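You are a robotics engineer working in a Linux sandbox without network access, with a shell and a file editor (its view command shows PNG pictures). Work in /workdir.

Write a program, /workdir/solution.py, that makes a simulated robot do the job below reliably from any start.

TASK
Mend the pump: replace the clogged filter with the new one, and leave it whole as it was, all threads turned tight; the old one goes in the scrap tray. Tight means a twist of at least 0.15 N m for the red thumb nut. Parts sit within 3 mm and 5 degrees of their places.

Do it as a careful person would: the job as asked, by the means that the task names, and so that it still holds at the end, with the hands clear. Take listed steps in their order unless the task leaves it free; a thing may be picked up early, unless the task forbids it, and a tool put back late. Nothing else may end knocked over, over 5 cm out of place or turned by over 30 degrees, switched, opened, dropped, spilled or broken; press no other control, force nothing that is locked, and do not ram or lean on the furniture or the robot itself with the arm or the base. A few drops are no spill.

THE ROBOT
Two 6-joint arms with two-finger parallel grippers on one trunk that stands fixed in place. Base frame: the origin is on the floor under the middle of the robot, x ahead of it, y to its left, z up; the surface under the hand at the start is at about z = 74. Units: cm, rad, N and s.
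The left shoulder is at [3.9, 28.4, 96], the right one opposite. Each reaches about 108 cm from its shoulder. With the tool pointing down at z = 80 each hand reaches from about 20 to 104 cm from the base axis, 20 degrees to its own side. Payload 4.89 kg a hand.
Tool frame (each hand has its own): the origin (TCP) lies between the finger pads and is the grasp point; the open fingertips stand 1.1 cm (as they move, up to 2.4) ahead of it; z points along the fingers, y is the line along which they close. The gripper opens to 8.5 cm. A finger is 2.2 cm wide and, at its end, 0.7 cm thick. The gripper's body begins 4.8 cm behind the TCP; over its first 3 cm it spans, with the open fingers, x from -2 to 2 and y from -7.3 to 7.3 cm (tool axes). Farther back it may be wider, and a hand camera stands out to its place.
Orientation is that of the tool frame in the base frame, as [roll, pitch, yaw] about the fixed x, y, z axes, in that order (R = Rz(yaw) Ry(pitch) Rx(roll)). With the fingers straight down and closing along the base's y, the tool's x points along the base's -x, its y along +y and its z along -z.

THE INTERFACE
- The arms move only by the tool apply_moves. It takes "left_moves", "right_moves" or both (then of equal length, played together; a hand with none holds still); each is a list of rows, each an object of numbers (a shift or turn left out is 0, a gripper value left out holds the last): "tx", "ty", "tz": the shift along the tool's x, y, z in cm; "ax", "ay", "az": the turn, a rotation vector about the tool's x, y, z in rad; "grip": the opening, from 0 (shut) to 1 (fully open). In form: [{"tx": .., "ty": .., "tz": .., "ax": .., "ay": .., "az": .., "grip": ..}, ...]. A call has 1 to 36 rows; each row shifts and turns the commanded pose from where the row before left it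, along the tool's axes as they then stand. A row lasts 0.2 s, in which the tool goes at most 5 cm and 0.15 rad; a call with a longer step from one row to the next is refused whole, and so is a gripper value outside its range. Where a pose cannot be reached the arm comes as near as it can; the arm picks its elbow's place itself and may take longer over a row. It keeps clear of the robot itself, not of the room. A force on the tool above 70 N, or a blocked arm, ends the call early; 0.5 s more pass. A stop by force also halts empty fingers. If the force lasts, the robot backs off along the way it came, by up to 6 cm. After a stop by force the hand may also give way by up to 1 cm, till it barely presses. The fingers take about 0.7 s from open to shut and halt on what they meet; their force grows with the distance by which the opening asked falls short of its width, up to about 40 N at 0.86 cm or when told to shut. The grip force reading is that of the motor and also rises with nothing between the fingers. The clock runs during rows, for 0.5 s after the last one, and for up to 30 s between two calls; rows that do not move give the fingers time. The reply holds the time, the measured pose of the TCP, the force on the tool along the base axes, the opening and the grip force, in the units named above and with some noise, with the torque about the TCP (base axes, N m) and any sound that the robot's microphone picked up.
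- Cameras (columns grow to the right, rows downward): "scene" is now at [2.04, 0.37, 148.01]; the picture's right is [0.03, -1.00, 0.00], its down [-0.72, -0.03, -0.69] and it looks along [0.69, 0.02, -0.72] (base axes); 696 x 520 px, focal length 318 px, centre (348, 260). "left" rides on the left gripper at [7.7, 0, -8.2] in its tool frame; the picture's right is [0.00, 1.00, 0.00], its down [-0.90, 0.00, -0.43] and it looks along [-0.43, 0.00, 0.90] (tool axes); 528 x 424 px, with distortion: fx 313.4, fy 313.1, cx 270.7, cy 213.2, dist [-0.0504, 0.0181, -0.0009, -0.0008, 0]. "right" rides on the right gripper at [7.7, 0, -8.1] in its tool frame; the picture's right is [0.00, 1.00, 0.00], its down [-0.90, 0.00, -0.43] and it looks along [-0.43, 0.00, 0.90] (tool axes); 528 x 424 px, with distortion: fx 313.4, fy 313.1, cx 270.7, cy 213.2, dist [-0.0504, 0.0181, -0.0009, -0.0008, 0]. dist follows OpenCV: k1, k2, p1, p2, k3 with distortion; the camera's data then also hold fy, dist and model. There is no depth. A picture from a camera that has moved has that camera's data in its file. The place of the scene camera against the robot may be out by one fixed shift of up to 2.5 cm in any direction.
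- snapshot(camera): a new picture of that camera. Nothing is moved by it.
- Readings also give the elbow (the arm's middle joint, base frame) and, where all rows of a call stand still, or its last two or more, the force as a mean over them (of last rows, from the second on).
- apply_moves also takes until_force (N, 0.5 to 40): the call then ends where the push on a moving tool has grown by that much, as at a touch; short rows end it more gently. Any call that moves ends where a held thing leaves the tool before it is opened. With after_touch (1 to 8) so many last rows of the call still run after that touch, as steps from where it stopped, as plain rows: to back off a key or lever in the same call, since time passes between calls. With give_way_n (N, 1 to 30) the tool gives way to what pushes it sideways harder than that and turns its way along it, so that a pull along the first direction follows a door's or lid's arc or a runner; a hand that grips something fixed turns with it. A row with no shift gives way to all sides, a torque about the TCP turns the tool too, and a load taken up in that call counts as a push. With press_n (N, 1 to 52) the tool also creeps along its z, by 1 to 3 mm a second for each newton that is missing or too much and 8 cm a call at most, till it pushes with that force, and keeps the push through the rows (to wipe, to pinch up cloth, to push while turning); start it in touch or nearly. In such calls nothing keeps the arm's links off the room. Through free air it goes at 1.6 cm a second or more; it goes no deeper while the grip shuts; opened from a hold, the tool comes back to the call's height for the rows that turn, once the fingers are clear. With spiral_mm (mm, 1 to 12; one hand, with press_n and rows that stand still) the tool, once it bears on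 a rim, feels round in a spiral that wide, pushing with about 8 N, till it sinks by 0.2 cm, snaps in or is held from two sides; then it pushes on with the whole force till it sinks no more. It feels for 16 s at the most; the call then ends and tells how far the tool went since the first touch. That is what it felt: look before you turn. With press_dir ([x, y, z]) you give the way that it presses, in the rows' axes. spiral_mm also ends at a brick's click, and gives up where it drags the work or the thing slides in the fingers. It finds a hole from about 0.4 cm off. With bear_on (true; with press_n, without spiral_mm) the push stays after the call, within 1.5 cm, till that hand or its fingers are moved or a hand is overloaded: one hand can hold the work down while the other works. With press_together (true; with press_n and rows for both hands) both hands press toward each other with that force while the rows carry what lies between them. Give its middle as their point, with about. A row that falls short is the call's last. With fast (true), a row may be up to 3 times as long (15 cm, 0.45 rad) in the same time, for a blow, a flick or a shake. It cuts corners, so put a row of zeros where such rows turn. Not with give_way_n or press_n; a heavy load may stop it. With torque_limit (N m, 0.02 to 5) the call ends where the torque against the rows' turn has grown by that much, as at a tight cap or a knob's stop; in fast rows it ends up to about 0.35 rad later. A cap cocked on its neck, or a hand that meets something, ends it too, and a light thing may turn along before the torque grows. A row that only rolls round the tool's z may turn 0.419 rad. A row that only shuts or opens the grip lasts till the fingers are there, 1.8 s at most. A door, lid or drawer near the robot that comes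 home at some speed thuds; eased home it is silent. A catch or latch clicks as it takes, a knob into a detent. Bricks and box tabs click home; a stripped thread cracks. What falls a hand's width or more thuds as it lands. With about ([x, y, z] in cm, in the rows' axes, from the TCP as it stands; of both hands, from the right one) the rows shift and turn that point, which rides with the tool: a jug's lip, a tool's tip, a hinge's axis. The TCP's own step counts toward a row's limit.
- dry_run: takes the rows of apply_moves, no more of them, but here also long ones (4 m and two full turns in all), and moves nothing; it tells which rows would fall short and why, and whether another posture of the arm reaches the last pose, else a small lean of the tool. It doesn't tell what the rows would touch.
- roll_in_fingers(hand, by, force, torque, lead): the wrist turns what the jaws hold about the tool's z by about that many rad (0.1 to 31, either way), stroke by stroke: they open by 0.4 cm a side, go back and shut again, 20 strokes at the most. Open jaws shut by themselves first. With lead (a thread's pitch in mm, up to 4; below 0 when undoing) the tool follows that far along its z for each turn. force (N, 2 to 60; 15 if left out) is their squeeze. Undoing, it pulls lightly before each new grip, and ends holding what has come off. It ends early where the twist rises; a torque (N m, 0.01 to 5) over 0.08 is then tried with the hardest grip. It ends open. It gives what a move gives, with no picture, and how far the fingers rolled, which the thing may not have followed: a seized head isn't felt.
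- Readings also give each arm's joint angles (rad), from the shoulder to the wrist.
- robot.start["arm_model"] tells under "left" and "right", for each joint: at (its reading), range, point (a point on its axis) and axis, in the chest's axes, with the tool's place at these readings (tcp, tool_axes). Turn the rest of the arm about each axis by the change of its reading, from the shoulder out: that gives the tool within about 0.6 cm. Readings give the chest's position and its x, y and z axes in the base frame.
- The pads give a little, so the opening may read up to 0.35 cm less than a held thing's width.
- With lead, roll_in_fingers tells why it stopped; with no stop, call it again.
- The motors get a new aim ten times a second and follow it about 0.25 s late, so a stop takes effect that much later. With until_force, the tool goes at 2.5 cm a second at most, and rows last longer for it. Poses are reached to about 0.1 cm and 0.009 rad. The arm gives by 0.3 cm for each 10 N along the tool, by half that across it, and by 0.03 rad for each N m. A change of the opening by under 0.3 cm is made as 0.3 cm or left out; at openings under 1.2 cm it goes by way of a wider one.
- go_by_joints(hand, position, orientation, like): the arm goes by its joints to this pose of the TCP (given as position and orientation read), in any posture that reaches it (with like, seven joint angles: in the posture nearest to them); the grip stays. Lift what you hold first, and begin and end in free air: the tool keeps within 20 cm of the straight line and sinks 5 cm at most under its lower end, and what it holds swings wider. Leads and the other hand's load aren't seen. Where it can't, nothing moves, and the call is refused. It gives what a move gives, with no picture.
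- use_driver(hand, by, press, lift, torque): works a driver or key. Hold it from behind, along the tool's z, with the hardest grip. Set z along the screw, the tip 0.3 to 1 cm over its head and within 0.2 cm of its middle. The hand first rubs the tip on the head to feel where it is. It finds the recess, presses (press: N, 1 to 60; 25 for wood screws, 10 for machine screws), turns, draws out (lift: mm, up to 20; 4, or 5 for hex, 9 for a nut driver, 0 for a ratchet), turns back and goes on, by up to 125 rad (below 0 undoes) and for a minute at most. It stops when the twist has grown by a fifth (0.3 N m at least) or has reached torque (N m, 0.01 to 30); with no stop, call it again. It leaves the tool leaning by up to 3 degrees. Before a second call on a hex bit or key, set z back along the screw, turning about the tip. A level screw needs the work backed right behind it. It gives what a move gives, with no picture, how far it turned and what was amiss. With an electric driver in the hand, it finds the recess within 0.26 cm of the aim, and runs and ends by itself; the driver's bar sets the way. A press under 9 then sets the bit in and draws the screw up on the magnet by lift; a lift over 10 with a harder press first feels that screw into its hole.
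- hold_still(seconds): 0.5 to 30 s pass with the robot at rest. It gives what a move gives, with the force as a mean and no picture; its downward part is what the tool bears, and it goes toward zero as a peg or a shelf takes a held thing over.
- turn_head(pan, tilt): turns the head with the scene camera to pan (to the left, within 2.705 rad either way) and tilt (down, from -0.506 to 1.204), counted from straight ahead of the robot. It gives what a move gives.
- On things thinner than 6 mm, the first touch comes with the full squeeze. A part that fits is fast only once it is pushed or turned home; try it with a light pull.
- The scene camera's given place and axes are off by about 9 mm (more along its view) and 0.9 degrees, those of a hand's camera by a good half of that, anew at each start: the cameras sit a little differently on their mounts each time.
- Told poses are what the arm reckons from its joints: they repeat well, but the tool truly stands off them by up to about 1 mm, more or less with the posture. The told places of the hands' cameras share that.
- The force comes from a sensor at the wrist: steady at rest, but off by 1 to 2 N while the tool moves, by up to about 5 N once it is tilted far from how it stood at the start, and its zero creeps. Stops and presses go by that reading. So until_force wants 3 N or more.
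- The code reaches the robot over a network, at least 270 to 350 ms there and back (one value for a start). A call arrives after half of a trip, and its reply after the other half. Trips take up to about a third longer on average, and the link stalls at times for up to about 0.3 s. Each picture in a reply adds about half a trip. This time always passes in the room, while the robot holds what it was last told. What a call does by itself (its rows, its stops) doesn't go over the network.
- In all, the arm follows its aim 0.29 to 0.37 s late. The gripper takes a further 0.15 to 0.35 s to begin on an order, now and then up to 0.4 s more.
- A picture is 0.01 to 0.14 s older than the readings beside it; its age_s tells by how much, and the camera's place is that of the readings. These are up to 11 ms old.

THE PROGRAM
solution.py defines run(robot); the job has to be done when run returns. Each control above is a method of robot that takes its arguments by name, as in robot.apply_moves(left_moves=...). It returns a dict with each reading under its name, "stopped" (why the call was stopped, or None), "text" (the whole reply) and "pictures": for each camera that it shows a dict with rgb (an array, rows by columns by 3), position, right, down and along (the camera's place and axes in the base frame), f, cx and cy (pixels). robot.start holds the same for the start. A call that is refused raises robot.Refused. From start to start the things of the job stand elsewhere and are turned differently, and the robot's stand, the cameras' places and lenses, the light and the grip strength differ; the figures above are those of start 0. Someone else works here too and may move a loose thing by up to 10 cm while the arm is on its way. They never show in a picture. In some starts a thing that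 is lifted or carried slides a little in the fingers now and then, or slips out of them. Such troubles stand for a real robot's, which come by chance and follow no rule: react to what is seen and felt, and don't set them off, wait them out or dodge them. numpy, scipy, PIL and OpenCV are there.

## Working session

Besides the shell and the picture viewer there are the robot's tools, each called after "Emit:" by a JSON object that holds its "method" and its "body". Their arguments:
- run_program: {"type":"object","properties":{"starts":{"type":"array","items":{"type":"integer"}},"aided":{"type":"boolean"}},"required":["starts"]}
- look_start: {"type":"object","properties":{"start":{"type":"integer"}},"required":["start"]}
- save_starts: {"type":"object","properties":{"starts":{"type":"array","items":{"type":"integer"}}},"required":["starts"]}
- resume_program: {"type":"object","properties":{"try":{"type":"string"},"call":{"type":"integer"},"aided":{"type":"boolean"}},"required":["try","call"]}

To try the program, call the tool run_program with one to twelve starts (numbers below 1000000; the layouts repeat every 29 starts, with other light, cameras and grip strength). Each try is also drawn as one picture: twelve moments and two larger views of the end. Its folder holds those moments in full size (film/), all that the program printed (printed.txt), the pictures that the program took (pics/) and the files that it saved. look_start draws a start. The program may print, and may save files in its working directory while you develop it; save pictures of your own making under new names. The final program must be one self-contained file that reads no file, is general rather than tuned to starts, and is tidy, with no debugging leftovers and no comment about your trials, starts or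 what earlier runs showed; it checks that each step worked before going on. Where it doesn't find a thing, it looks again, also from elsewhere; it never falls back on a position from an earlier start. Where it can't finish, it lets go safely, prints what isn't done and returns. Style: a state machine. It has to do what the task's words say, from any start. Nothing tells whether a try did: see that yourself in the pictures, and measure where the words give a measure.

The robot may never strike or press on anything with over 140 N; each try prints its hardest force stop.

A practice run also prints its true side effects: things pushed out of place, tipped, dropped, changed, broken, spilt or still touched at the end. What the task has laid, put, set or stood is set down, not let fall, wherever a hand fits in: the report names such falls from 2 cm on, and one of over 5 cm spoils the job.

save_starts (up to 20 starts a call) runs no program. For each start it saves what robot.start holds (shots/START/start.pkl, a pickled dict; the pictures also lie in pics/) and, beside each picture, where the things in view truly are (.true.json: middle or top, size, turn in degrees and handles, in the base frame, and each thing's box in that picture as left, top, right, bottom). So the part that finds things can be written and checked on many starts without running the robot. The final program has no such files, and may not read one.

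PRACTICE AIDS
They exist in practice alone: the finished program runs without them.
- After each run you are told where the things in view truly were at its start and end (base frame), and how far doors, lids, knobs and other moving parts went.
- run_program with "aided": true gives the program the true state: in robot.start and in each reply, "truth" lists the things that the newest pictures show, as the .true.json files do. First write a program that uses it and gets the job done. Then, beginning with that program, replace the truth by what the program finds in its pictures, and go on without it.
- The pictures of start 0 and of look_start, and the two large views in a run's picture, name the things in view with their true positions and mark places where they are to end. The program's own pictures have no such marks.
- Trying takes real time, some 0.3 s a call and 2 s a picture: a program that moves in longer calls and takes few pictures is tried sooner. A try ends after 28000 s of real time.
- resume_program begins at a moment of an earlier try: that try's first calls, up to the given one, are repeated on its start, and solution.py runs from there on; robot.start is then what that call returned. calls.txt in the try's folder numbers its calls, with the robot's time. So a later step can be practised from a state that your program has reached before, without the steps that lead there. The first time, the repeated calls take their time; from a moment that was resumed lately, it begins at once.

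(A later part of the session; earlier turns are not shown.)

```bash
cd /workdir && ls && cat mk.sh && ls dev && ls runs 2>/dev/null | tail -30
```

```text
dev
exp
mk.sh
pics
runs
shots
solution.py
src
start0
v
#!/bin/sh
cd /workdir; if [ "$1" = final ]; then cat src/*.py > solution.py; else cat src/*.py dev/wrap.py > solution.py; fi; python3 -c "import solution"
base0.py
base1.py
calls.py
cols.py
colstat.py
ed.py
events.py
lib.py
lint.py
list.py
mont.py
sabotage.py
src_v1
states.sh
t1.py
t10.py
t11.py
t2.py
t3.py
t4.py
t5.py
t6.py
t7.py
t8.py
t9.py
why.py
wrap.py
011_start6
011_start9
012_start1
012_start9
013_start1
013_start17
013_start2
013_start20
013_start3
013_start4
013_start57
013_start9
014_start1
014_start17
014_start2
014_start4
015_start1
015_start17
015_start2
015_start26
015_start38
015_start56
015_start7
015_start79
016_start30
016_start34
016_start35
016_start40
016_start41
016_start43
```

```bash
cd /workdir && wc -l src/*.py && cat src/00_head.py src/10_view.py
```

```text
  151 src/00_head.py
  124 src/10_view.py
  243 src/20_round.py
  121 src/30_room.py
  165 src/40_arm.py
  225 src/45_bench.py
  600 src/50_mender.py
 1629 total
"""Mend the bath pump: swap its clogged filter for the new one.

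On the pump's upright rod lie, from the bottom, the filter, the metal screen, the strainer cage and
the red thumb nut. The program takes them off, parks the three that are kept on the board, sets the
clogged filter into the scrap tray, threads the new filter and the kept parts back on and tightens
the nut. It is a state machine (class Mender): each state checks its result and names the next one.
Lengths are in cm, in the base frame.
"""
from collections import Counter
from contextlib import suppress
from copy import copy
from dataclasses import dataclass, replace
from functools import cached_property, lru_cache
from itertools import product

import cv2
import numpy as np
from scipy.ndimage import gaussian_filter1d, map_coordinates
from scipy.optimize import least_squares, minimize
from scipy.spatial import cKDTree
from scipy.spatial.transform import Rotation


# ---------------------------------------------------------------- the things of the job

@dataclass(frozen=True)
class Part:
    """A round part. Its place is the middle of its upper face; heights count from its foot."""
    name: str
    colour: str
    radius: float
    face: float           # height of the upper face
    height: float
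    seat: float           # height of its foot above the board when it sits in the pump
    rings: tuple = ()     # circles that show from above: radius and height
    under: tuple = ()     # circles that show from below
    lobes: float = 0.0    # how far its ten lobes stand out from the mean radius
    width: float = 0.0    # across the place where it is gripped
    squeeze: float = 0.0  # how much narrower the fingers are asked to be
    tips: float = 0.0     # height of the fingertips in the grip
    bore: float = 0.0     # height at which the rod enters its bore
    falls: tuple = ()     # tilts of its axis at which it can come to rest after a fall
    soft: bool = False
    squash: tuple = (0.0, 0.0, 0.0)  # which way, and by what share, a grip has flattened it

    @property
    def opening(self):
        return opening_for(self.width)

    @property
    def grip_height(self):
        """Of the TCP above the face, in the grip."""
        return self.tips - self.face + tip_lead(self.width - self.soft * self.squeeze)

    def extent(self, axis, way):
        """How far it reaches from its place in the direction way, when its axis is axis."""
        along = float(axis @ way)
        circles = ((self.radius, self.face), (self.radius, 0.0), *self.rings)
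        return max(radius * np.sqrt(abs(1 - along ** 2)) + (height - self.face) * along for radius, height in circles)


ON_SIDE, UPSIDE_DOWN = np.pi / 2, np.pi
NUT = Part("thumb nut", "red", 1.38, 1.4, 1.4, 10.7, rings=((0.28, 1.28),), under=((0.28, 0.12),), lobes=0.07,
           width=2.95, squeeze=0.5, tips=0.35, falls=(ON_SIDE,))
CAGE = Part("strainer cage", "plain", 2.89, 3.7, 3.7, 7.0, rings=((0.36, 3.7),), under=((0.36, 3.5),),
            width=5.85, squeeze=0.45, tips=1.5, bore=3.4, falls=(ON_SIDE, UPSIDE_DOWN))
SCREEN = Part("metal screen", "plain", 2.38, 0.15, 1.15, 9.2, rings=((0.76, 1.15), (0.36, 1.15)), under=((0.36, 0.0),),
              width=1.55, squeeze=0.5, tips=0.4, falls=(UPSIDE_DOWN,))
OLD = Part("clogged filter", "brown", 2.35, 2.2, 2.2, 7.0, rings=((0.37, 2.03),), under=((0.37, 0.17),),
           width=4.75, squeeze=1.1, tips=0.45, falls=(ON_SIDE,), soft=True)
NEW = replace(OLD, name="new filter", colour="yellow")
PLATE = Part("intake plate", "plain", 2.97, 0.5, 0.5, 6.5)
WHOLE = (NEW, SCREEN, CAGE, NUT)

TABLE = 74.0          # roughly; the true height is felt for
ROD_TOP = 11.8        # above the board
NUT_TRAVEL = 0.6      # from its seat to where the thread lets go
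NUT_SINKS = ROD_TOP - NUT.seat - NUT_TRAVEL
STRAY = 12.0          # how far from its last place a thing is looked for first
BOARD_THICK = 0.9
TRAY_SIDE, TRAY_RIM, TRAY_FLOOR = 11.0, 2.2, 0.4
PITCH = 0.1

UP = np.array([0.0, 0.0, 1.0])
DOWN = np.diag([-1.0, 1.0, -1.0])


def turned(vector):
    return Rotation.from_rotvec(vector).as_matrix()


def tool_axes(yaw, tilt=0.0):
    """With the fingers straight down, then tilted about their closing line so that the camera rises."""
    return turned(yaw * UP) @ DOWN @ turned([0.0, tilt, 0.0])


def wrapped(angle, period=2 * np.pi):
    return (angle + period / 2) % period - period / 2


def unit(vector):
    return vector / np.linalg.norm(vector, axis=-1, keepdims=True)


def at_height(point, z):
    return np.array([point[0], point[1], z])


def apart(a, b):
    """The level distance between two places."""
    return float(np.hypot(a[0] - b[0], a[1] - b[1]))


def spokes(count):
    """Level unit vectors, evenly round."""
    angles = np.arange(count) * 2 * np.pi / count
    return np.stack([np.cos(angles), np.sin(angles), np.zeros(count)], axis=1)


def level_grid(middle, reach, cell):
    """A square of level points about middle, indexed [x, y]."""
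    steps = np.arange(-round(reach / cell), round(reach / cell) + 1) * cell
    x, y = np.meshgrid(steps, steps, indexing="ij")
    return np.asarray(middle) + np.stack([x, y, np.zeros_like(x)], axis=-1)


def drum(top, radius, height):
    """Points on the wall of an upright cylinder."""
    return np.concatenate([top - drop * UP + radius * spokes(32) for drop in np.linspace(0, height, int(height) + 2)])


def tip_lead(opening):
    """How far the fingertips stand ahead of the TCP; the fingers swing on links 5.7 cm long."""
    return np.sqrt(5.715 ** 2 - (opening / 2 - 0.6) ** 2) - 3.295


def opening_for(width):
    """How wide the fingers are when they go down round a thing."""
    return 1.1 * width + 1.2


def finger_boxes(opening):
    """The fingers and their links as boxes in the tool's frame, each given by two opposite corners."""
    tip, pad = tip_lead(opening), opening / 2
    one = np.array([[[-1.15, pad, tip - 3.8], [1.15, pad + 0.8, tip]],
                    [[-1.15, pad, tip - 4.5], [1.15, pad + 1.5, tip - 1.2]],
                    [[-1.9, pad + 0.4, -4.8], [1.9, pad + 3.2, tip - 3.8]],
                    [[-1.9, 1.0, -5.2], [1.9, 7.3, -4.2]]])
    return np.concatenate([one, one * [1, -1, 1]])


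# ---------------------------------------------------------------- pictures

def read(image, pixels):
    """The values of an image between its pixels; 0 outside it."""
    if image.ndim == 3:
        return np.stack([read(image[..., c], pixels) for c in range(image.shape[2])], axis=-1)
    return map_coordinates(image, [pixels[..., 1], pixels[..., 0]], order=1)


def hued(colours):
    """Colours with their brightness played down: shadows and highlights change little else."""
    return 1.55 * colours - 1.1 * colours.mean(axis=-1, keepdims=True)


class View:
    """A picture with its camera. mount_error (a turn and a shift, in the camera's axes) is shared
    by all pictures of one camera, so that a calibration holds for the earlier ones too."""

    def __init__(self, picture, mount_error):
        self.rgb = np.asarray(picture["rgb"], np.float32)
        self.focal = np.array([picture["f"], picture.get("fy", picture["f"])], float)
        self.centre = np.array([picture["cx"], picture["cy"]], float)
        self.dist = np.array(picture.get("dist", np.zeros(5)), float)
        self.told_place = np.array(picture["position"], float)
        axes = np.column_stack([picture[key] for key in ("right", "down", "along")])
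        self.told_axes = Rotation.from_matrix(axes).as_matrix()
        self.mount_error = mount_error
        self.tool = None
        self.clear = np.ones(self.rgb.shape[:2], np.float32)
        self.masks = {}

    @cached_property
    def edges(self):
        """The colour gradient's three products, for each pixel."""
        shades = cv2.GaussianBlur(hued(np.log(self.rgb + 30)), (0, 0), 1.0)
        across, down = (cv2.Sobel(shades, -1, a, 1 - a) / 8 for a in (1, 0))
        return np.stack([(across * across).sum(2), (across * down).sum(2), (down * down).sum(2)], axis=-1)

    def hide_fingers(self, place, axes, opening):
        """Note the pose of the hand that took the picture and blank out its fingers."""
        self.tool = (place, axes)
        for box in finger_boxes(opening):
            self.hide(place + np.array(list(product(*box.T))) @ axes.T)

    def hide(self, points):
        """Blank out a convex body, given by points on it."""
        ahead = points[(points - self.place) @ self.axes[:, 2] > 0.5]
        if len(ahead) > 2:
            cv2.fillConvexPoly(self.clear, cv2.convexHull(self.project(ahead).astype(np.int32)), 0.0)

    def without(self, bodies):
        """A copy in which those bodies are blanked out."""
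        other = copy(self)
        other.clear = self.clear.copy()
        for points in bodies:
            other.hide(points)
        return other

    @property
    def place(self):
        return self.told_place + self.told_axes @ self.mount_error[3:]

    @property
    def axes(self):
        return self.told_axes @ turned(self.mount_error[:3])

    def project(self, points):
        """The pixels of points; those behind or far beside the camera land outside the picture."""
        local = (points - self.place) @ self.axes
        depth = np.maximum(local[..., 2], 1e-3)
        x, y = np.clip(local[..., 0] / depth, -2, 2), np.clip(local[..., 1] / depth, -2, 2)
        k1, k2, p1, p2, k3 = self.dist
        r2 = x * x + y * y
        gain = 1 + r2 * (k1 + r2 * (k2 + r2 * k3))
        u = x * gain + 2 * p1 * x * y + p2 * (r2 + 2 * x * x)
        v = y * gain + 2 * p2 * x * y + p1 * (r2 + 2 * y * y)
        return np.stack([u, v], axis=-1) * self.focal + self.centre

    def rays(self, pixels):
        flat = (np.reshape(pixels, (-1, 1, 2)) - self.centre) / self.focal
        flat = cv2.undistortPoints(flat, np.eye(3), self.dist)[:, 0]
        return np.column_stack([flat, np.ones(len(flat))]) @ self.axes.T

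    def on_plane(self, pixels, point, normal=UP):
        """Where the rays of pixels meet a plane."""
        rays = self.rays(pixels)
        return self.place + rays * ((point - self.place) @ normal / (rays @ normal))[:, None]

    def pixel_size(self, point):
        return float(np.linalg.norm(point - self.place) / self.focal[0])

    def sample(self, image, points):
        return read(image, self.project(points))

    def shows(self, points):
        return self.sample(self.clear, points) > 0.99

    def mask(self, colour):
        """1 where the picture has that colour, else 0."""
        if not self.masks:
            hsv = cv2.cvtColor(cv2.GaussianBlur(self.rgb, (0, 0), 0.8) / 255, cv2.COLOR_RGB2HSV)
            hue, value = hsv[..., 0], hsv[..., 2]
            vivid = hsv[..., 1] * value / (value + 0.08)
            self.masks.update({
                "red": ((hue < 15) | (hue > 315)) & (vivid > np.where(value > 0.7, 0.07, 0.14)),
                "brown": (hue > 12) & (hue < np.where(value > 0.6, 48, 80)) & (abs(vivid - 0.35) < 0.26) | (value < 0.1),
                "yellow": (hue > np.where(vivid > 0.55, 34, 42)) & (hue < 95) & (vivid > 0.12) & (value > 0.1),
                "teal": (hue > 140) & (hue < 204) & (vivid > 0.08),
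                "blue": (hue > 204) & (hue < 250) & (vivid > 0.35),
                "plain": vivid < np.where(abs(hue - 180) < 35, 0.2, 0.34),
                "dark": value < 0.25,
                "vivid": vivid,
            })
        return self.masks[colour].astype(np.float32)

    def coloured(self, colour, points):
        """For each point, 1 if it is seen in that colour."""
        return self.sample(self.mask(colour) * self.clear, points)

    def share(self, colour, points):
        """What share of the points in view has that colour."""
        return self.coloured(colour, points).sum() / max(self.sample(self.clear, points).sum(), 1)
```

```bash
cd /workdir && cat src/20_round.py src/30_room.py
```

```text
# ---------------------------------------------------------------- finding round parts
# A part's pose is seven numbers: its place, its axis, and the turn of its lobes.

LEVEL, SHIFTED, SWUNG, FREE = (0, 1), (0, 1, 2), (0, 1, 3, 4), (0, 1, 2, 3, 4)
FINE = 150  # points on a rim in a fit


@dataclass
class Sighting:
    pose: np.ndarray
    support: float        # the share of the outline in view that lies on an edge
    detail: float         # the same for the rings alone
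    in_view: float        # the share of the outline that is in view
    colour: float         # the share of the face that has the part's colour
    edge: np.ndarray      # for each point of the outline the edge's pixel,
    across: np.ndarray    # the direction across the edge
    good: np.ndarray      # and whether the two agree

    @property
    def place(self):
        return self.pose[:3].copy()

    @property
    def axis(self):
        return unit(self.pose[3:6])

    @property
    def tilt(self):
        return float(np.arccos(self.axis[2]))

    @property
    def merit(self):
        return self.support + 0.3 * self.detail

    @property
    def sure(self):
        return self.support > 0.55 and self.in_view > 0.35 and self.colour > 0.55


def poses_of(places, axes):
    places, axes = np.broadcast_arrays(places, axes)
    return np.concatenate([places, axes, np.zeros_like(places[..., :1])], axis=-1).reshape(-1, 7)


@lru_cache(maxsize=None)
def outline(part, count):
    """Points on a part's circles: their angles, radii, heights, and the sides (1 or -1) that show them."""
    circles = [(count, part.radius, part.face, 1), (count, part.radius, 0.0, -1)]
    circles += [(count // 5, *ring, side) for side, rings in ((1, part.rings), (-1, part.under)) for ring in rings]
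    return np.array([(2 * np.pi * i / n, *rest) for n, *rest in circles for i in range(n)]).T


def outline_points(part, poses, count, advance=0.0):
    """The outline's points at these poses, the directions outward from the axis, and the axis."""
    angles, radii, heights, _ = outline(part, count)
    angles, poses = angles + advance, np.asarray(poses, float)[..., None, :]
    axis = unit(poses[..., 3:6])
    first = unit(np.cross([0.0, 0.8, 0.6], axis))
    outward = first * np.cos(angles)[:, None] + np.cross(axis, first) * np.sin(angles)[:, None]
    lobes = part.lobes * (radii == part.radius) * np.cos(10 * (angles - poses[..., 6]))
    reach = outward * (radii + lobes)[..., None]
    if any(part.squash):
        reach -= (reach @ unit(np.array(part.squash)))[..., None] * part.squash
    return poses[..., :3] + reach + axis * (heights - part.face)[:, None], outward, axis


def face_points(part, pose):
    rim = outline_points(part, pose, 30)[0][:30] - pose[:3]
    return pose[:3] + np.concatenate([rim * scale for scale in (0.55, 0.7, 0.85)])


def outline_pixels(view, part, poses, count):
    """The outline in the picture, the outward directions across it, which points can be seen, and
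    which must: a rim between two faces of one colour need not show."""
    _, radii, heights, sides = outline(part, count)
    points, outward, axis = outline_points(part, poses, count)
    pixels, sight = view.project(points), unit(view.place - points)
    along = unit(view.project(outline_points(part, poses, count, 0.01)[0]) - pixels + 1e-12)
    above, wall, rim = (sight * axis).sum(axis=-1), (sight * outward).sum(axis=-1) > 0, radii == part.radius
    sunk = np.where(sides > 0, part.face - heights, heights)
    end = above * sides > np.where(rim, 0.0, np.maximum(sunk / np.hypot(sunk, part.radius), 0.3))
    must = np.where(rim, end != wall, end)
    can = must | (rim & end & (part.face > 1))
    return pixels, along[..., ::-1] * [-1, 1] * np.sign(above)[..., None], can, must


def outline_scores(view, part, poses):
    """For each pose, how well the picture's edges follow the outline."""
    count, scores, edges = 45 if part.lobes else 30, [], view.edges * view.clear[..., None]
    for some in np.array_split(poses, len(poses) // 3000 + 1):
        pixels, across, can, _ = outline_pixels(view, part, some, count)
        xx, xy, yy = np.moveaxis(read(edges, pixels), -1, 0)
        u, v = np.moveaxis(across, -1, 0)
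        crossing = xx * u * u + 2 * xy * u * v + yy * v * v
        edge = np.maximum(np.sqrt(abs(crossing)) - 2 * np.sqrt(abs(xx + yy - crossing)), 0)
        scores.append(np.average(edge / (edge + 0.06), axis=1, weights=can))
    return np.concatenate(scores)


def nearest_edges(view, pixels, across, spread):
    """The edge next to each pixel, searched along across, whether there is one, and whether it is in view."""
    steps = np.arange(-5, 5.01, 0.25)
    lines = pixels[:, None] + across[:, None] * steps[:, None]
    colours = read(view.rgb, lines)
    change = gaussian_filter1d(colours, 2.5, axis=1, order=1, mode="nearest") * 4
    slope = np.linalg.norm(hued(change), axis=2)
    peaks = (slope[:, 1:-1] >= slope[:, :-2]) & (slope[:, 1:-1] > slope[:, 2:])
    best = np.argmax(peaks * np.sqrt(slope[:, 1:-1]) * np.exp(-0.5 * (steps[1:-1] / spread) ** 2), axis=1) + 1
    rows = np.arange(len(pixels))
    before, top, after = slope[rows, best - 1], slope[rows, best], slope[rows, best + 1]
    offset = steps[best] + 0.25 * np.clip(0.5 * (before - after) / (before - 2 * top + after - 1e-9), -0.5, 0.5)
    in_view = read(view.clear, lines[:, 14:27]).min(axis=1) > 0.99
    strong = np.linalg.norm(change[rows, best], axis=1) > 1.5 + 0.015 * colours[rows, best].mean(axis=1)
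    return pixels + across * offset[:, None], in_view & strong & peaks[rows, best - 1], in_view


def fit_outline(view, part, pose, free=LEVEL):
    """Settle a nearly right pose on the picture's edges, changing only the numbers named in free.
    Where the height is given, the rims may swell or shrink a little, as blur and glare make them."""
    rim = outline(part, FINE)[1] == part.radius
    swells, swell = rim * (2 not in free), 0.0
    pose, free = np.array(pose, float), list(free) + ([6] if part.lobes else [])

    def misfit(values):
        pose[free] = values[:-1]
        return ((view.project(outline_points(part, pose, FINE)[0]) - edge) * across).sum(axis=1) + values[-1] * swells

    for spread in (2.5, 1.5, 1.2):
        pixels, across, can, must = outline_pixels(view, part, pose, FINE)
        edge, found, in_view = nearest_edges(view, pixels + across * (swell * swells)[:, None], across, spread)
        found &= can
        start, scale = np.append(pose[free], swell), [0.05] * len(free) + [0.5]
        values = start + least_squares(lambda change: np.append(misfit(start + change) * found, change), 0 * start,
                                       loss="cauchy", f_scale=0.4, x_scale=scale, max_nfev=15).x
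        swell = values[-1] = np.clip(values[-1], -1.5, 2.5)
        good = found & (abs(misfit(values)) < 1.0)
    expected = must | good
    colour = view.share(part.colour, face_points(part, pose))
    support, detail = ((good & some).sum() / max((in_view & expected & some).sum(), 1) for some in (can, ~rim))
    return Sighting(pose, support, detail, in_view[expected].mean(), colour, edge, across, good)


def best_fits(view, part, poses, free, most=4):
    """Fits that start from the likeliest of many poses, the best first."""
    if part.lobes and free != SWUNG:
        poses = np.concatenate([poses + turn * np.eye(7)[6] for turn in np.arange(4) * np.pi / 20])
    scores, fits = outline_scores(view, part, poses), []
    floor = max(0.1, 0.6 * scores.max())
    while len(fits) < most and scores.max() > floor:
        best = poses[np.argmax(scores)]
        fits.append(fit_outline(view, part, best, free))
        scores[np.linalg.norm((poses - best)[:, :6] * [1, 1, 1, 3, 3, 3], axis=1) < 0.5] = 0
    merit = [fit.merit + outline_scores(view, part, fit.pose[None])[0] for fit in fits]
    return [fits[i] for i in np.argsort(merit)[::-1]]


def lying_fits(view, part, middle, reach, tilt=0.0, free=LEVEL):
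    """Fits of the part within reach of middle and at its height, with its axis tilted by tilt."""
    cell = float(np.clip((2.4 if tilt == ON_SIDE else 1.2) * view.pixel_size(middle), reach / 200, 0.25))
    grid = level_grid(middle, reach + part.radius, cell)
    distance = np.linalg.norm(level_grid(np.zeros(3), part.radius, cell), axis=-1) / part.radius
    ring = (distance < 0.1 if tilt == ON_SIDE else abs(distance - 0.68) < 0.22).astype(np.float32)
    coloured = cv2.filter2D(view.coloured(part.colour, grid), -1, ring / ring.sum())
    shown = cv2.filter2D(view.shows(grid).astype(np.float32), -1, ring / ring.sum())
    places = grid[(coloured > 0.5 * shown) & (shown > 0.3) & (np.linalg.norm(grid - middle, axis=-1) <= reach)]
    if not len(places):
        return []
    if tilt == ON_SIDE:
        return best_fits(view, part, poses_of(places[:, None], spokes(48)), SWUNG)
    return best_fits(view, part, poses_of(places, np.cos(tilt) * UP), free)


def locate(view, part, middle, reach, free=LEVEL):
    """The part standing upright within reach of middle, or None."""
    return next((fit for fit in lying_fits(view, part, middle, reach, free=free) if fit.sure), None)


def find_nut(view, z):
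    """Roughly where the nut sits on the whole pump: red on a plain disc, with the board round it."""
    count, _, stats, middles = cv2.connectedComponentsWithStats((view.mask("red") * view.clear).astype(np.uint8))
    best, best_score = None, 0.0
    for blob in range(1, count):
        if view.rays(middles[blob])[0, 2] > -0.2:
            continue
        place = view.on_plane(middles[blob], z * UP)[0]
        depth = (place - view.place) @ view.axes[:, 2]
        area = stats[blob, cv2.CC_STAT_AREA] * (depth / view.focal[0]) ** 2
        if not (2.5 < area < 22 and 30 < np.hypot(*place[:2]) < 110):
            continue
        cage = view.coloured("plain", place - NUT.height * UP + 2.3 * spokes(24)).mean()
        body = max(view.coloured("blue", place - drop * UP + 2.7 * spokes(24)).mean() for drop in (6, 7.5, 9))
        board = view.coloured("teal", place - 12 * UP + 10 * spokes(24)).mean()
        if cage > 0.4 and board > 0.15 and cage + body + board > best_score:
            best, best_score = place, cage + body + board
    return best


def calibrate(views, place):
    """Fit a hand camera's mount error, and the middle of the cage's top, to views of the whole pump
    from several sides. Returns that place, or None if the views do not agree. How high the camera
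    sits on an upright tool cannot be told in this way and is left as it is."""
    mount, place = views[0].mount_error, np.array(place, float)
    upward = UP @ views[0].told_axes
    height, spread = upward @ mount[3:], np.array([0.008] * 3 + [0.4] * 3 + [0.001])

    def misfit(values):
        mount[:] = values[:6]
        errors = [np.append(mount, upward @ mount[3:] - height) / spread * 0.4] * 10
        for view, part, rise, fit in fits:
            points = outline_points(part, np.append(values[6:] + rise * UP, fit.pose[3:]), FINE)[0]
            error = ((view.project(points) - fit.edge) * fit.across).sum(axis=1)[fit.good]
            errors.append(error - 0.8 * error.mean())  # blur and glare swell an outline all round
        return np.concatenate(errors)

    for first in (True, False):
        fits = []
        for view in views:
            guess = find_nut(view, place[2] + 1.0) if first else place
            for part, rise in ((replace(CAGE, rings=(), face=0.0), 0.0), (NUT, NUT.face)):
                if guess is not None:
                    fit = locate(view, part, at_height(guess, place[2] + rise), 0.8 if first else 0.2, SHIFTED)
                    fits += [(view, part, rise, fit)] if fit else []
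        if len({id(entry[0]) for entry in fits}) < max(2, len(views) - 2):
            return None
        result = least_squares(misfit, np.append(mount, place), loss="soft_l1", f_scale=0.5, x_scale="jac")
        errors, place = misfit(result.x), result.x[6:]
    return place if np.median(abs(errors)) < 0.6 else None


def find_held(view, part):
    """The part between the fingers, where it can have slid along the pads or swung, or None."""
    place, axes = view.tool
    ahead = part.grip_height
    slides = np.array(list(product(np.arange(-0.9, 0.91, 0.1), (-0.08, 0.08), ahead + np.arange(-1.2, 1.21, 0.3),
                                   np.arange(-0.36, 0.37, 0.09))))
    normals = np.outer(np.sin(slides[:, 3]), axes[:, 0]) - np.outer(np.cos(slides[:, 3]), axes[:, 2])
    for fit in best_fits(view, part, poses_of(place + slides[:, :3] @ axes.T, normals), FREE):
        x, y, z = (fit.place - place) @ axes
        if fit.sure and abs(x) < 1.5 and abs(y) < 0.6 and abs(z - ahead) < 1.8:
            return fit
    return None


# ---------------------------------------------------------------- finding the tray and the leaflet

@dataclass
class Tray:
    floor: np.ndarray     # the middle of its floor
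    yaw: float

    def points(self):
        along = np.linspace(-1, 1, 23)
        edge = np.column_stack([along, np.ones_like(along), 0 * along]) * (TRAY_SIDE / 2 - 0.2)
        rim = np.concatenate([edge @ turned((self.yaw + k * np.pi / 2) * UP).T for k in range(4)])
        return np.concatenate([self.floor + rim + rise * UP for rise in (0.8, TRAY_RIM - TRAY_FLOOR)])

    def holds(self, place, radius):
        return max(abs((place - self.floor) @ turned(self.yaw * UP))[:2]) < TRAY_SIDE / 2 - radius


def find_tray(views, middle, reach):
    """The red square within reach of middle, a place on the board, or None."""
    cell, half = 0.3, TRAY_SIDE / 2
    grid = level_grid(middle + 0.6 * TRAY_RIM * UP, reach + 2 * half, cell)
    shown = sum(view.shows(grid).astype(np.float32) for view in views)
    red = sum(view.coloured("red", grid) for view in views) / np.maximum(shown, 1)
    shown = np.minimum(shown, 1)
    best, best_score = None, 0.0
    for yaw in np.arange(0, np.pi / 2, np.pi / 30):
        out = abs(level_grid(np.zeros(3), 2 * half, cell) @ turned(yaw * UP)).max(axis=-1)
        inside, around = (band.astype(np.float32) / band.sum() for band in (out < half, abs(out - half - 1) < 0.8))
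        red_in, shown_in, red_around = (cv2.filter2D(image, -1, kernel)
                                        for image, kernel in ((red, inside), (shown, inside), (red, around)))
        score = (2 * red_in - shown_in - red_around) * (red_in > 0.4) * (red_in > 0.6 * shown_in) * (red_around < 0.3)
        score *= np.linalg.norm((grid - middle)[..., :2], axis=-1) < reach
        if score.max() > best_score:
            place = grid[np.unravel_index(score.argmax(), score.shape)]
            best, best_score = Tray(at_height(place, middle[2] + TRAY_FLOOR), yaw), score.max()
    return best


class Leaflet:
    """A sheet that leans back on a flat foot. In its own frame the origin is the middle of the
    sheet's lower edge, and x points the way that the sheet faces."""
    HALF_WIDTH, FOOT, TOP = 21.0, np.array([-19.3, 0.0, 0.0]), np.array([-15.1, 0.0, 26.4])

    def __init__(self, values, table):
        """values: x, y, the turn, and two small leans for when it has been stood on something."""
        self.axes = turned(values[2] * UP) @ turned([values[3], values[4], 0.0])
        self.origin = np.array([values[0], values[1], 0.0])
        self.origin[2] = table + 0.15 - self.panel(self.FOOT, [0, 1], [-1, 1])[:, 2].min()

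    def panel(self, end, shares, sides):
        """Points of the sheet (end is TOP) or the foot (FOOT), at shares of its length and half width."""
        local = np.outer(shares, end)[:, None] + np.outer(sides, [0.0, self.HALF_WIDTH, 0.0])
        return self.origin + local.reshape(-1, 3) @ self.axes.T

    def points(self):
        """The sheet, the foot and the ribs between them."""
        sides = np.linspace(-1, 1, 43)
        ribs = [self.panel(self.FOOT + share * (0.8 * self.TOP - self.FOOT), [0.6, 0.8, 1], [-0.6, 0.6])
                for share in np.linspace(0, 1, 12)]
        return np.concatenate([self.panel(self.TOP, np.linspace(0, 1, 31), sides),
                               self.panel(self.FOOT, np.linspace(0, 1, 20), sides), *ribs])


def leaflet_guesses(views, papers, pump, table):
    """For each way that it may face, where a leaflet turned toward the pump covers the most paper."""
    cell, shares = 1.5, (0.02, 0.15, 0.3, 0.5, 0.7, 0.95)
    grid = level_grid(at_height(pump, table), 75, cell)
    layers = [sum(view.sample(paper, grid + share * Leaflet.TOP[2] * UP) for view, paper in zip(views, papers))
              for share in shares]
    guesses = []
    for facing in spokes(72):
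        yaw = np.arctan2(facing[1], facing[0])
        ahead, aside, _ = np.moveaxis(level_grid(np.zeros(3), 30, cell) @ turned(yaw * UP), -1, 0)

        def along(layer, distance):
            band = (abs(aside) < Leaflet.HALF_WIDTH) & (abs(ahead - distance) < 1)
            return cv2.filter2D(layer, -1, band.astype(np.float32) / band.sum())

        score = sum(along(layer, share * Leaflet.TOP[0] - 0.5) for layer, share in zip(layers, shares))
        score += 3 * (along(layers[0], -1.5) - along(layers[0], 1.5))
        score[(np.linalg.norm((grid - pump)[..., :2], axis=-1) > 48) | ((pump - grid) @ facing < 4)] = -np.inf
        guesses.append((score.max(), *grid[np.unravel_index(score.argmax(), score.shape)][:2], yaw, 0.0, 0.0))
    peaks = [guess for k, guess in enumerate(guesses) if guess == max((guesses * 3)[k + 68:k + 77])]
    return [np.array(guess[1:]) for guess in sorted(peaks, reverse=True)[:4]]


def find_leaflet(views, pump, table):
    """The leaflet near the pump, found as the one large colourless thing on the table, or None."""
    knowns = [view.clear * (1 - view.mask("dark") * (view.tool is not None)) for view in views]
    papers = [np.clip((0.2 - view.mask("vivid")) / 0.15, -1, 1) * known * (1.0 if view.tool else 0.4)
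              for view, known in zip(views, knowns)]
    scale = np.array([1, 1, 0.05, 0.04, 0.04])

    def mismatch(scaled, gap):
        """Low where paper lies just inside the leaflet's edges and something else just outside."""
        leaflet, along, sides = Leaflet(scaled * scale, table), np.linspace(0.03, 0.97, 24), np.linspace(-1, 1, 40)
        lines = []
        for step in np.array([-1, -0.35, 1, 0.35]) * gap:
            ends = np.array([-1, 1]) * (1 + step / Leaflet.HALF_WIDTH)
            lines.append(np.concatenate([
                leaflet.panel(Leaflet.TOP, along, ends), leaflet.panel(Leaflet.FOOT, along[::2], ends),
                leaflet.panel(Leaflet.TOP, [0, 1], sides) + np.repeat([leaflet.axes[:, 0], UP], 40, axis=0) * step,
                leaflet.panel(Leaflet.FOOT, [1], sides[::2]) - leaflet.axes[:, 0] * step]))
        total = 6 * abs(scaled[3:]).sum()
        for view, paper, known in zip(views, papers, knowns):
            pixels = view.project(np.reshape(lines, (2, -1, 3)))
            inside, outside = read(paper, pixels)
            total += ((outside - inside) * read(known, pixels).min(axis=0)).sum()
        return total

    def refine(scaled, gaps):
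        for gap in gaps:
            options = {"initial_simplex": scaled + np.eye(6, 5) * gap, "xatol": 0.1 * gap, "fatol": 1, "maxfev": 150}
            scaled = minimize(mismatch, scaled, (gap,), method="Nelder-Mead", options=options).x
        return scaled

    rough = [refine(guess / scale, (3.0, 1.5)) for guess in leaflet_guesses(views, papers, pump, table)]
    best = refine(min(rough, key=lambda scaled: mismatch(scaled, 1.5)), (0.7, 0.3))
    return Leaflet(best * scale, table) if mismatch(best, 1.0) < -60 else None
```

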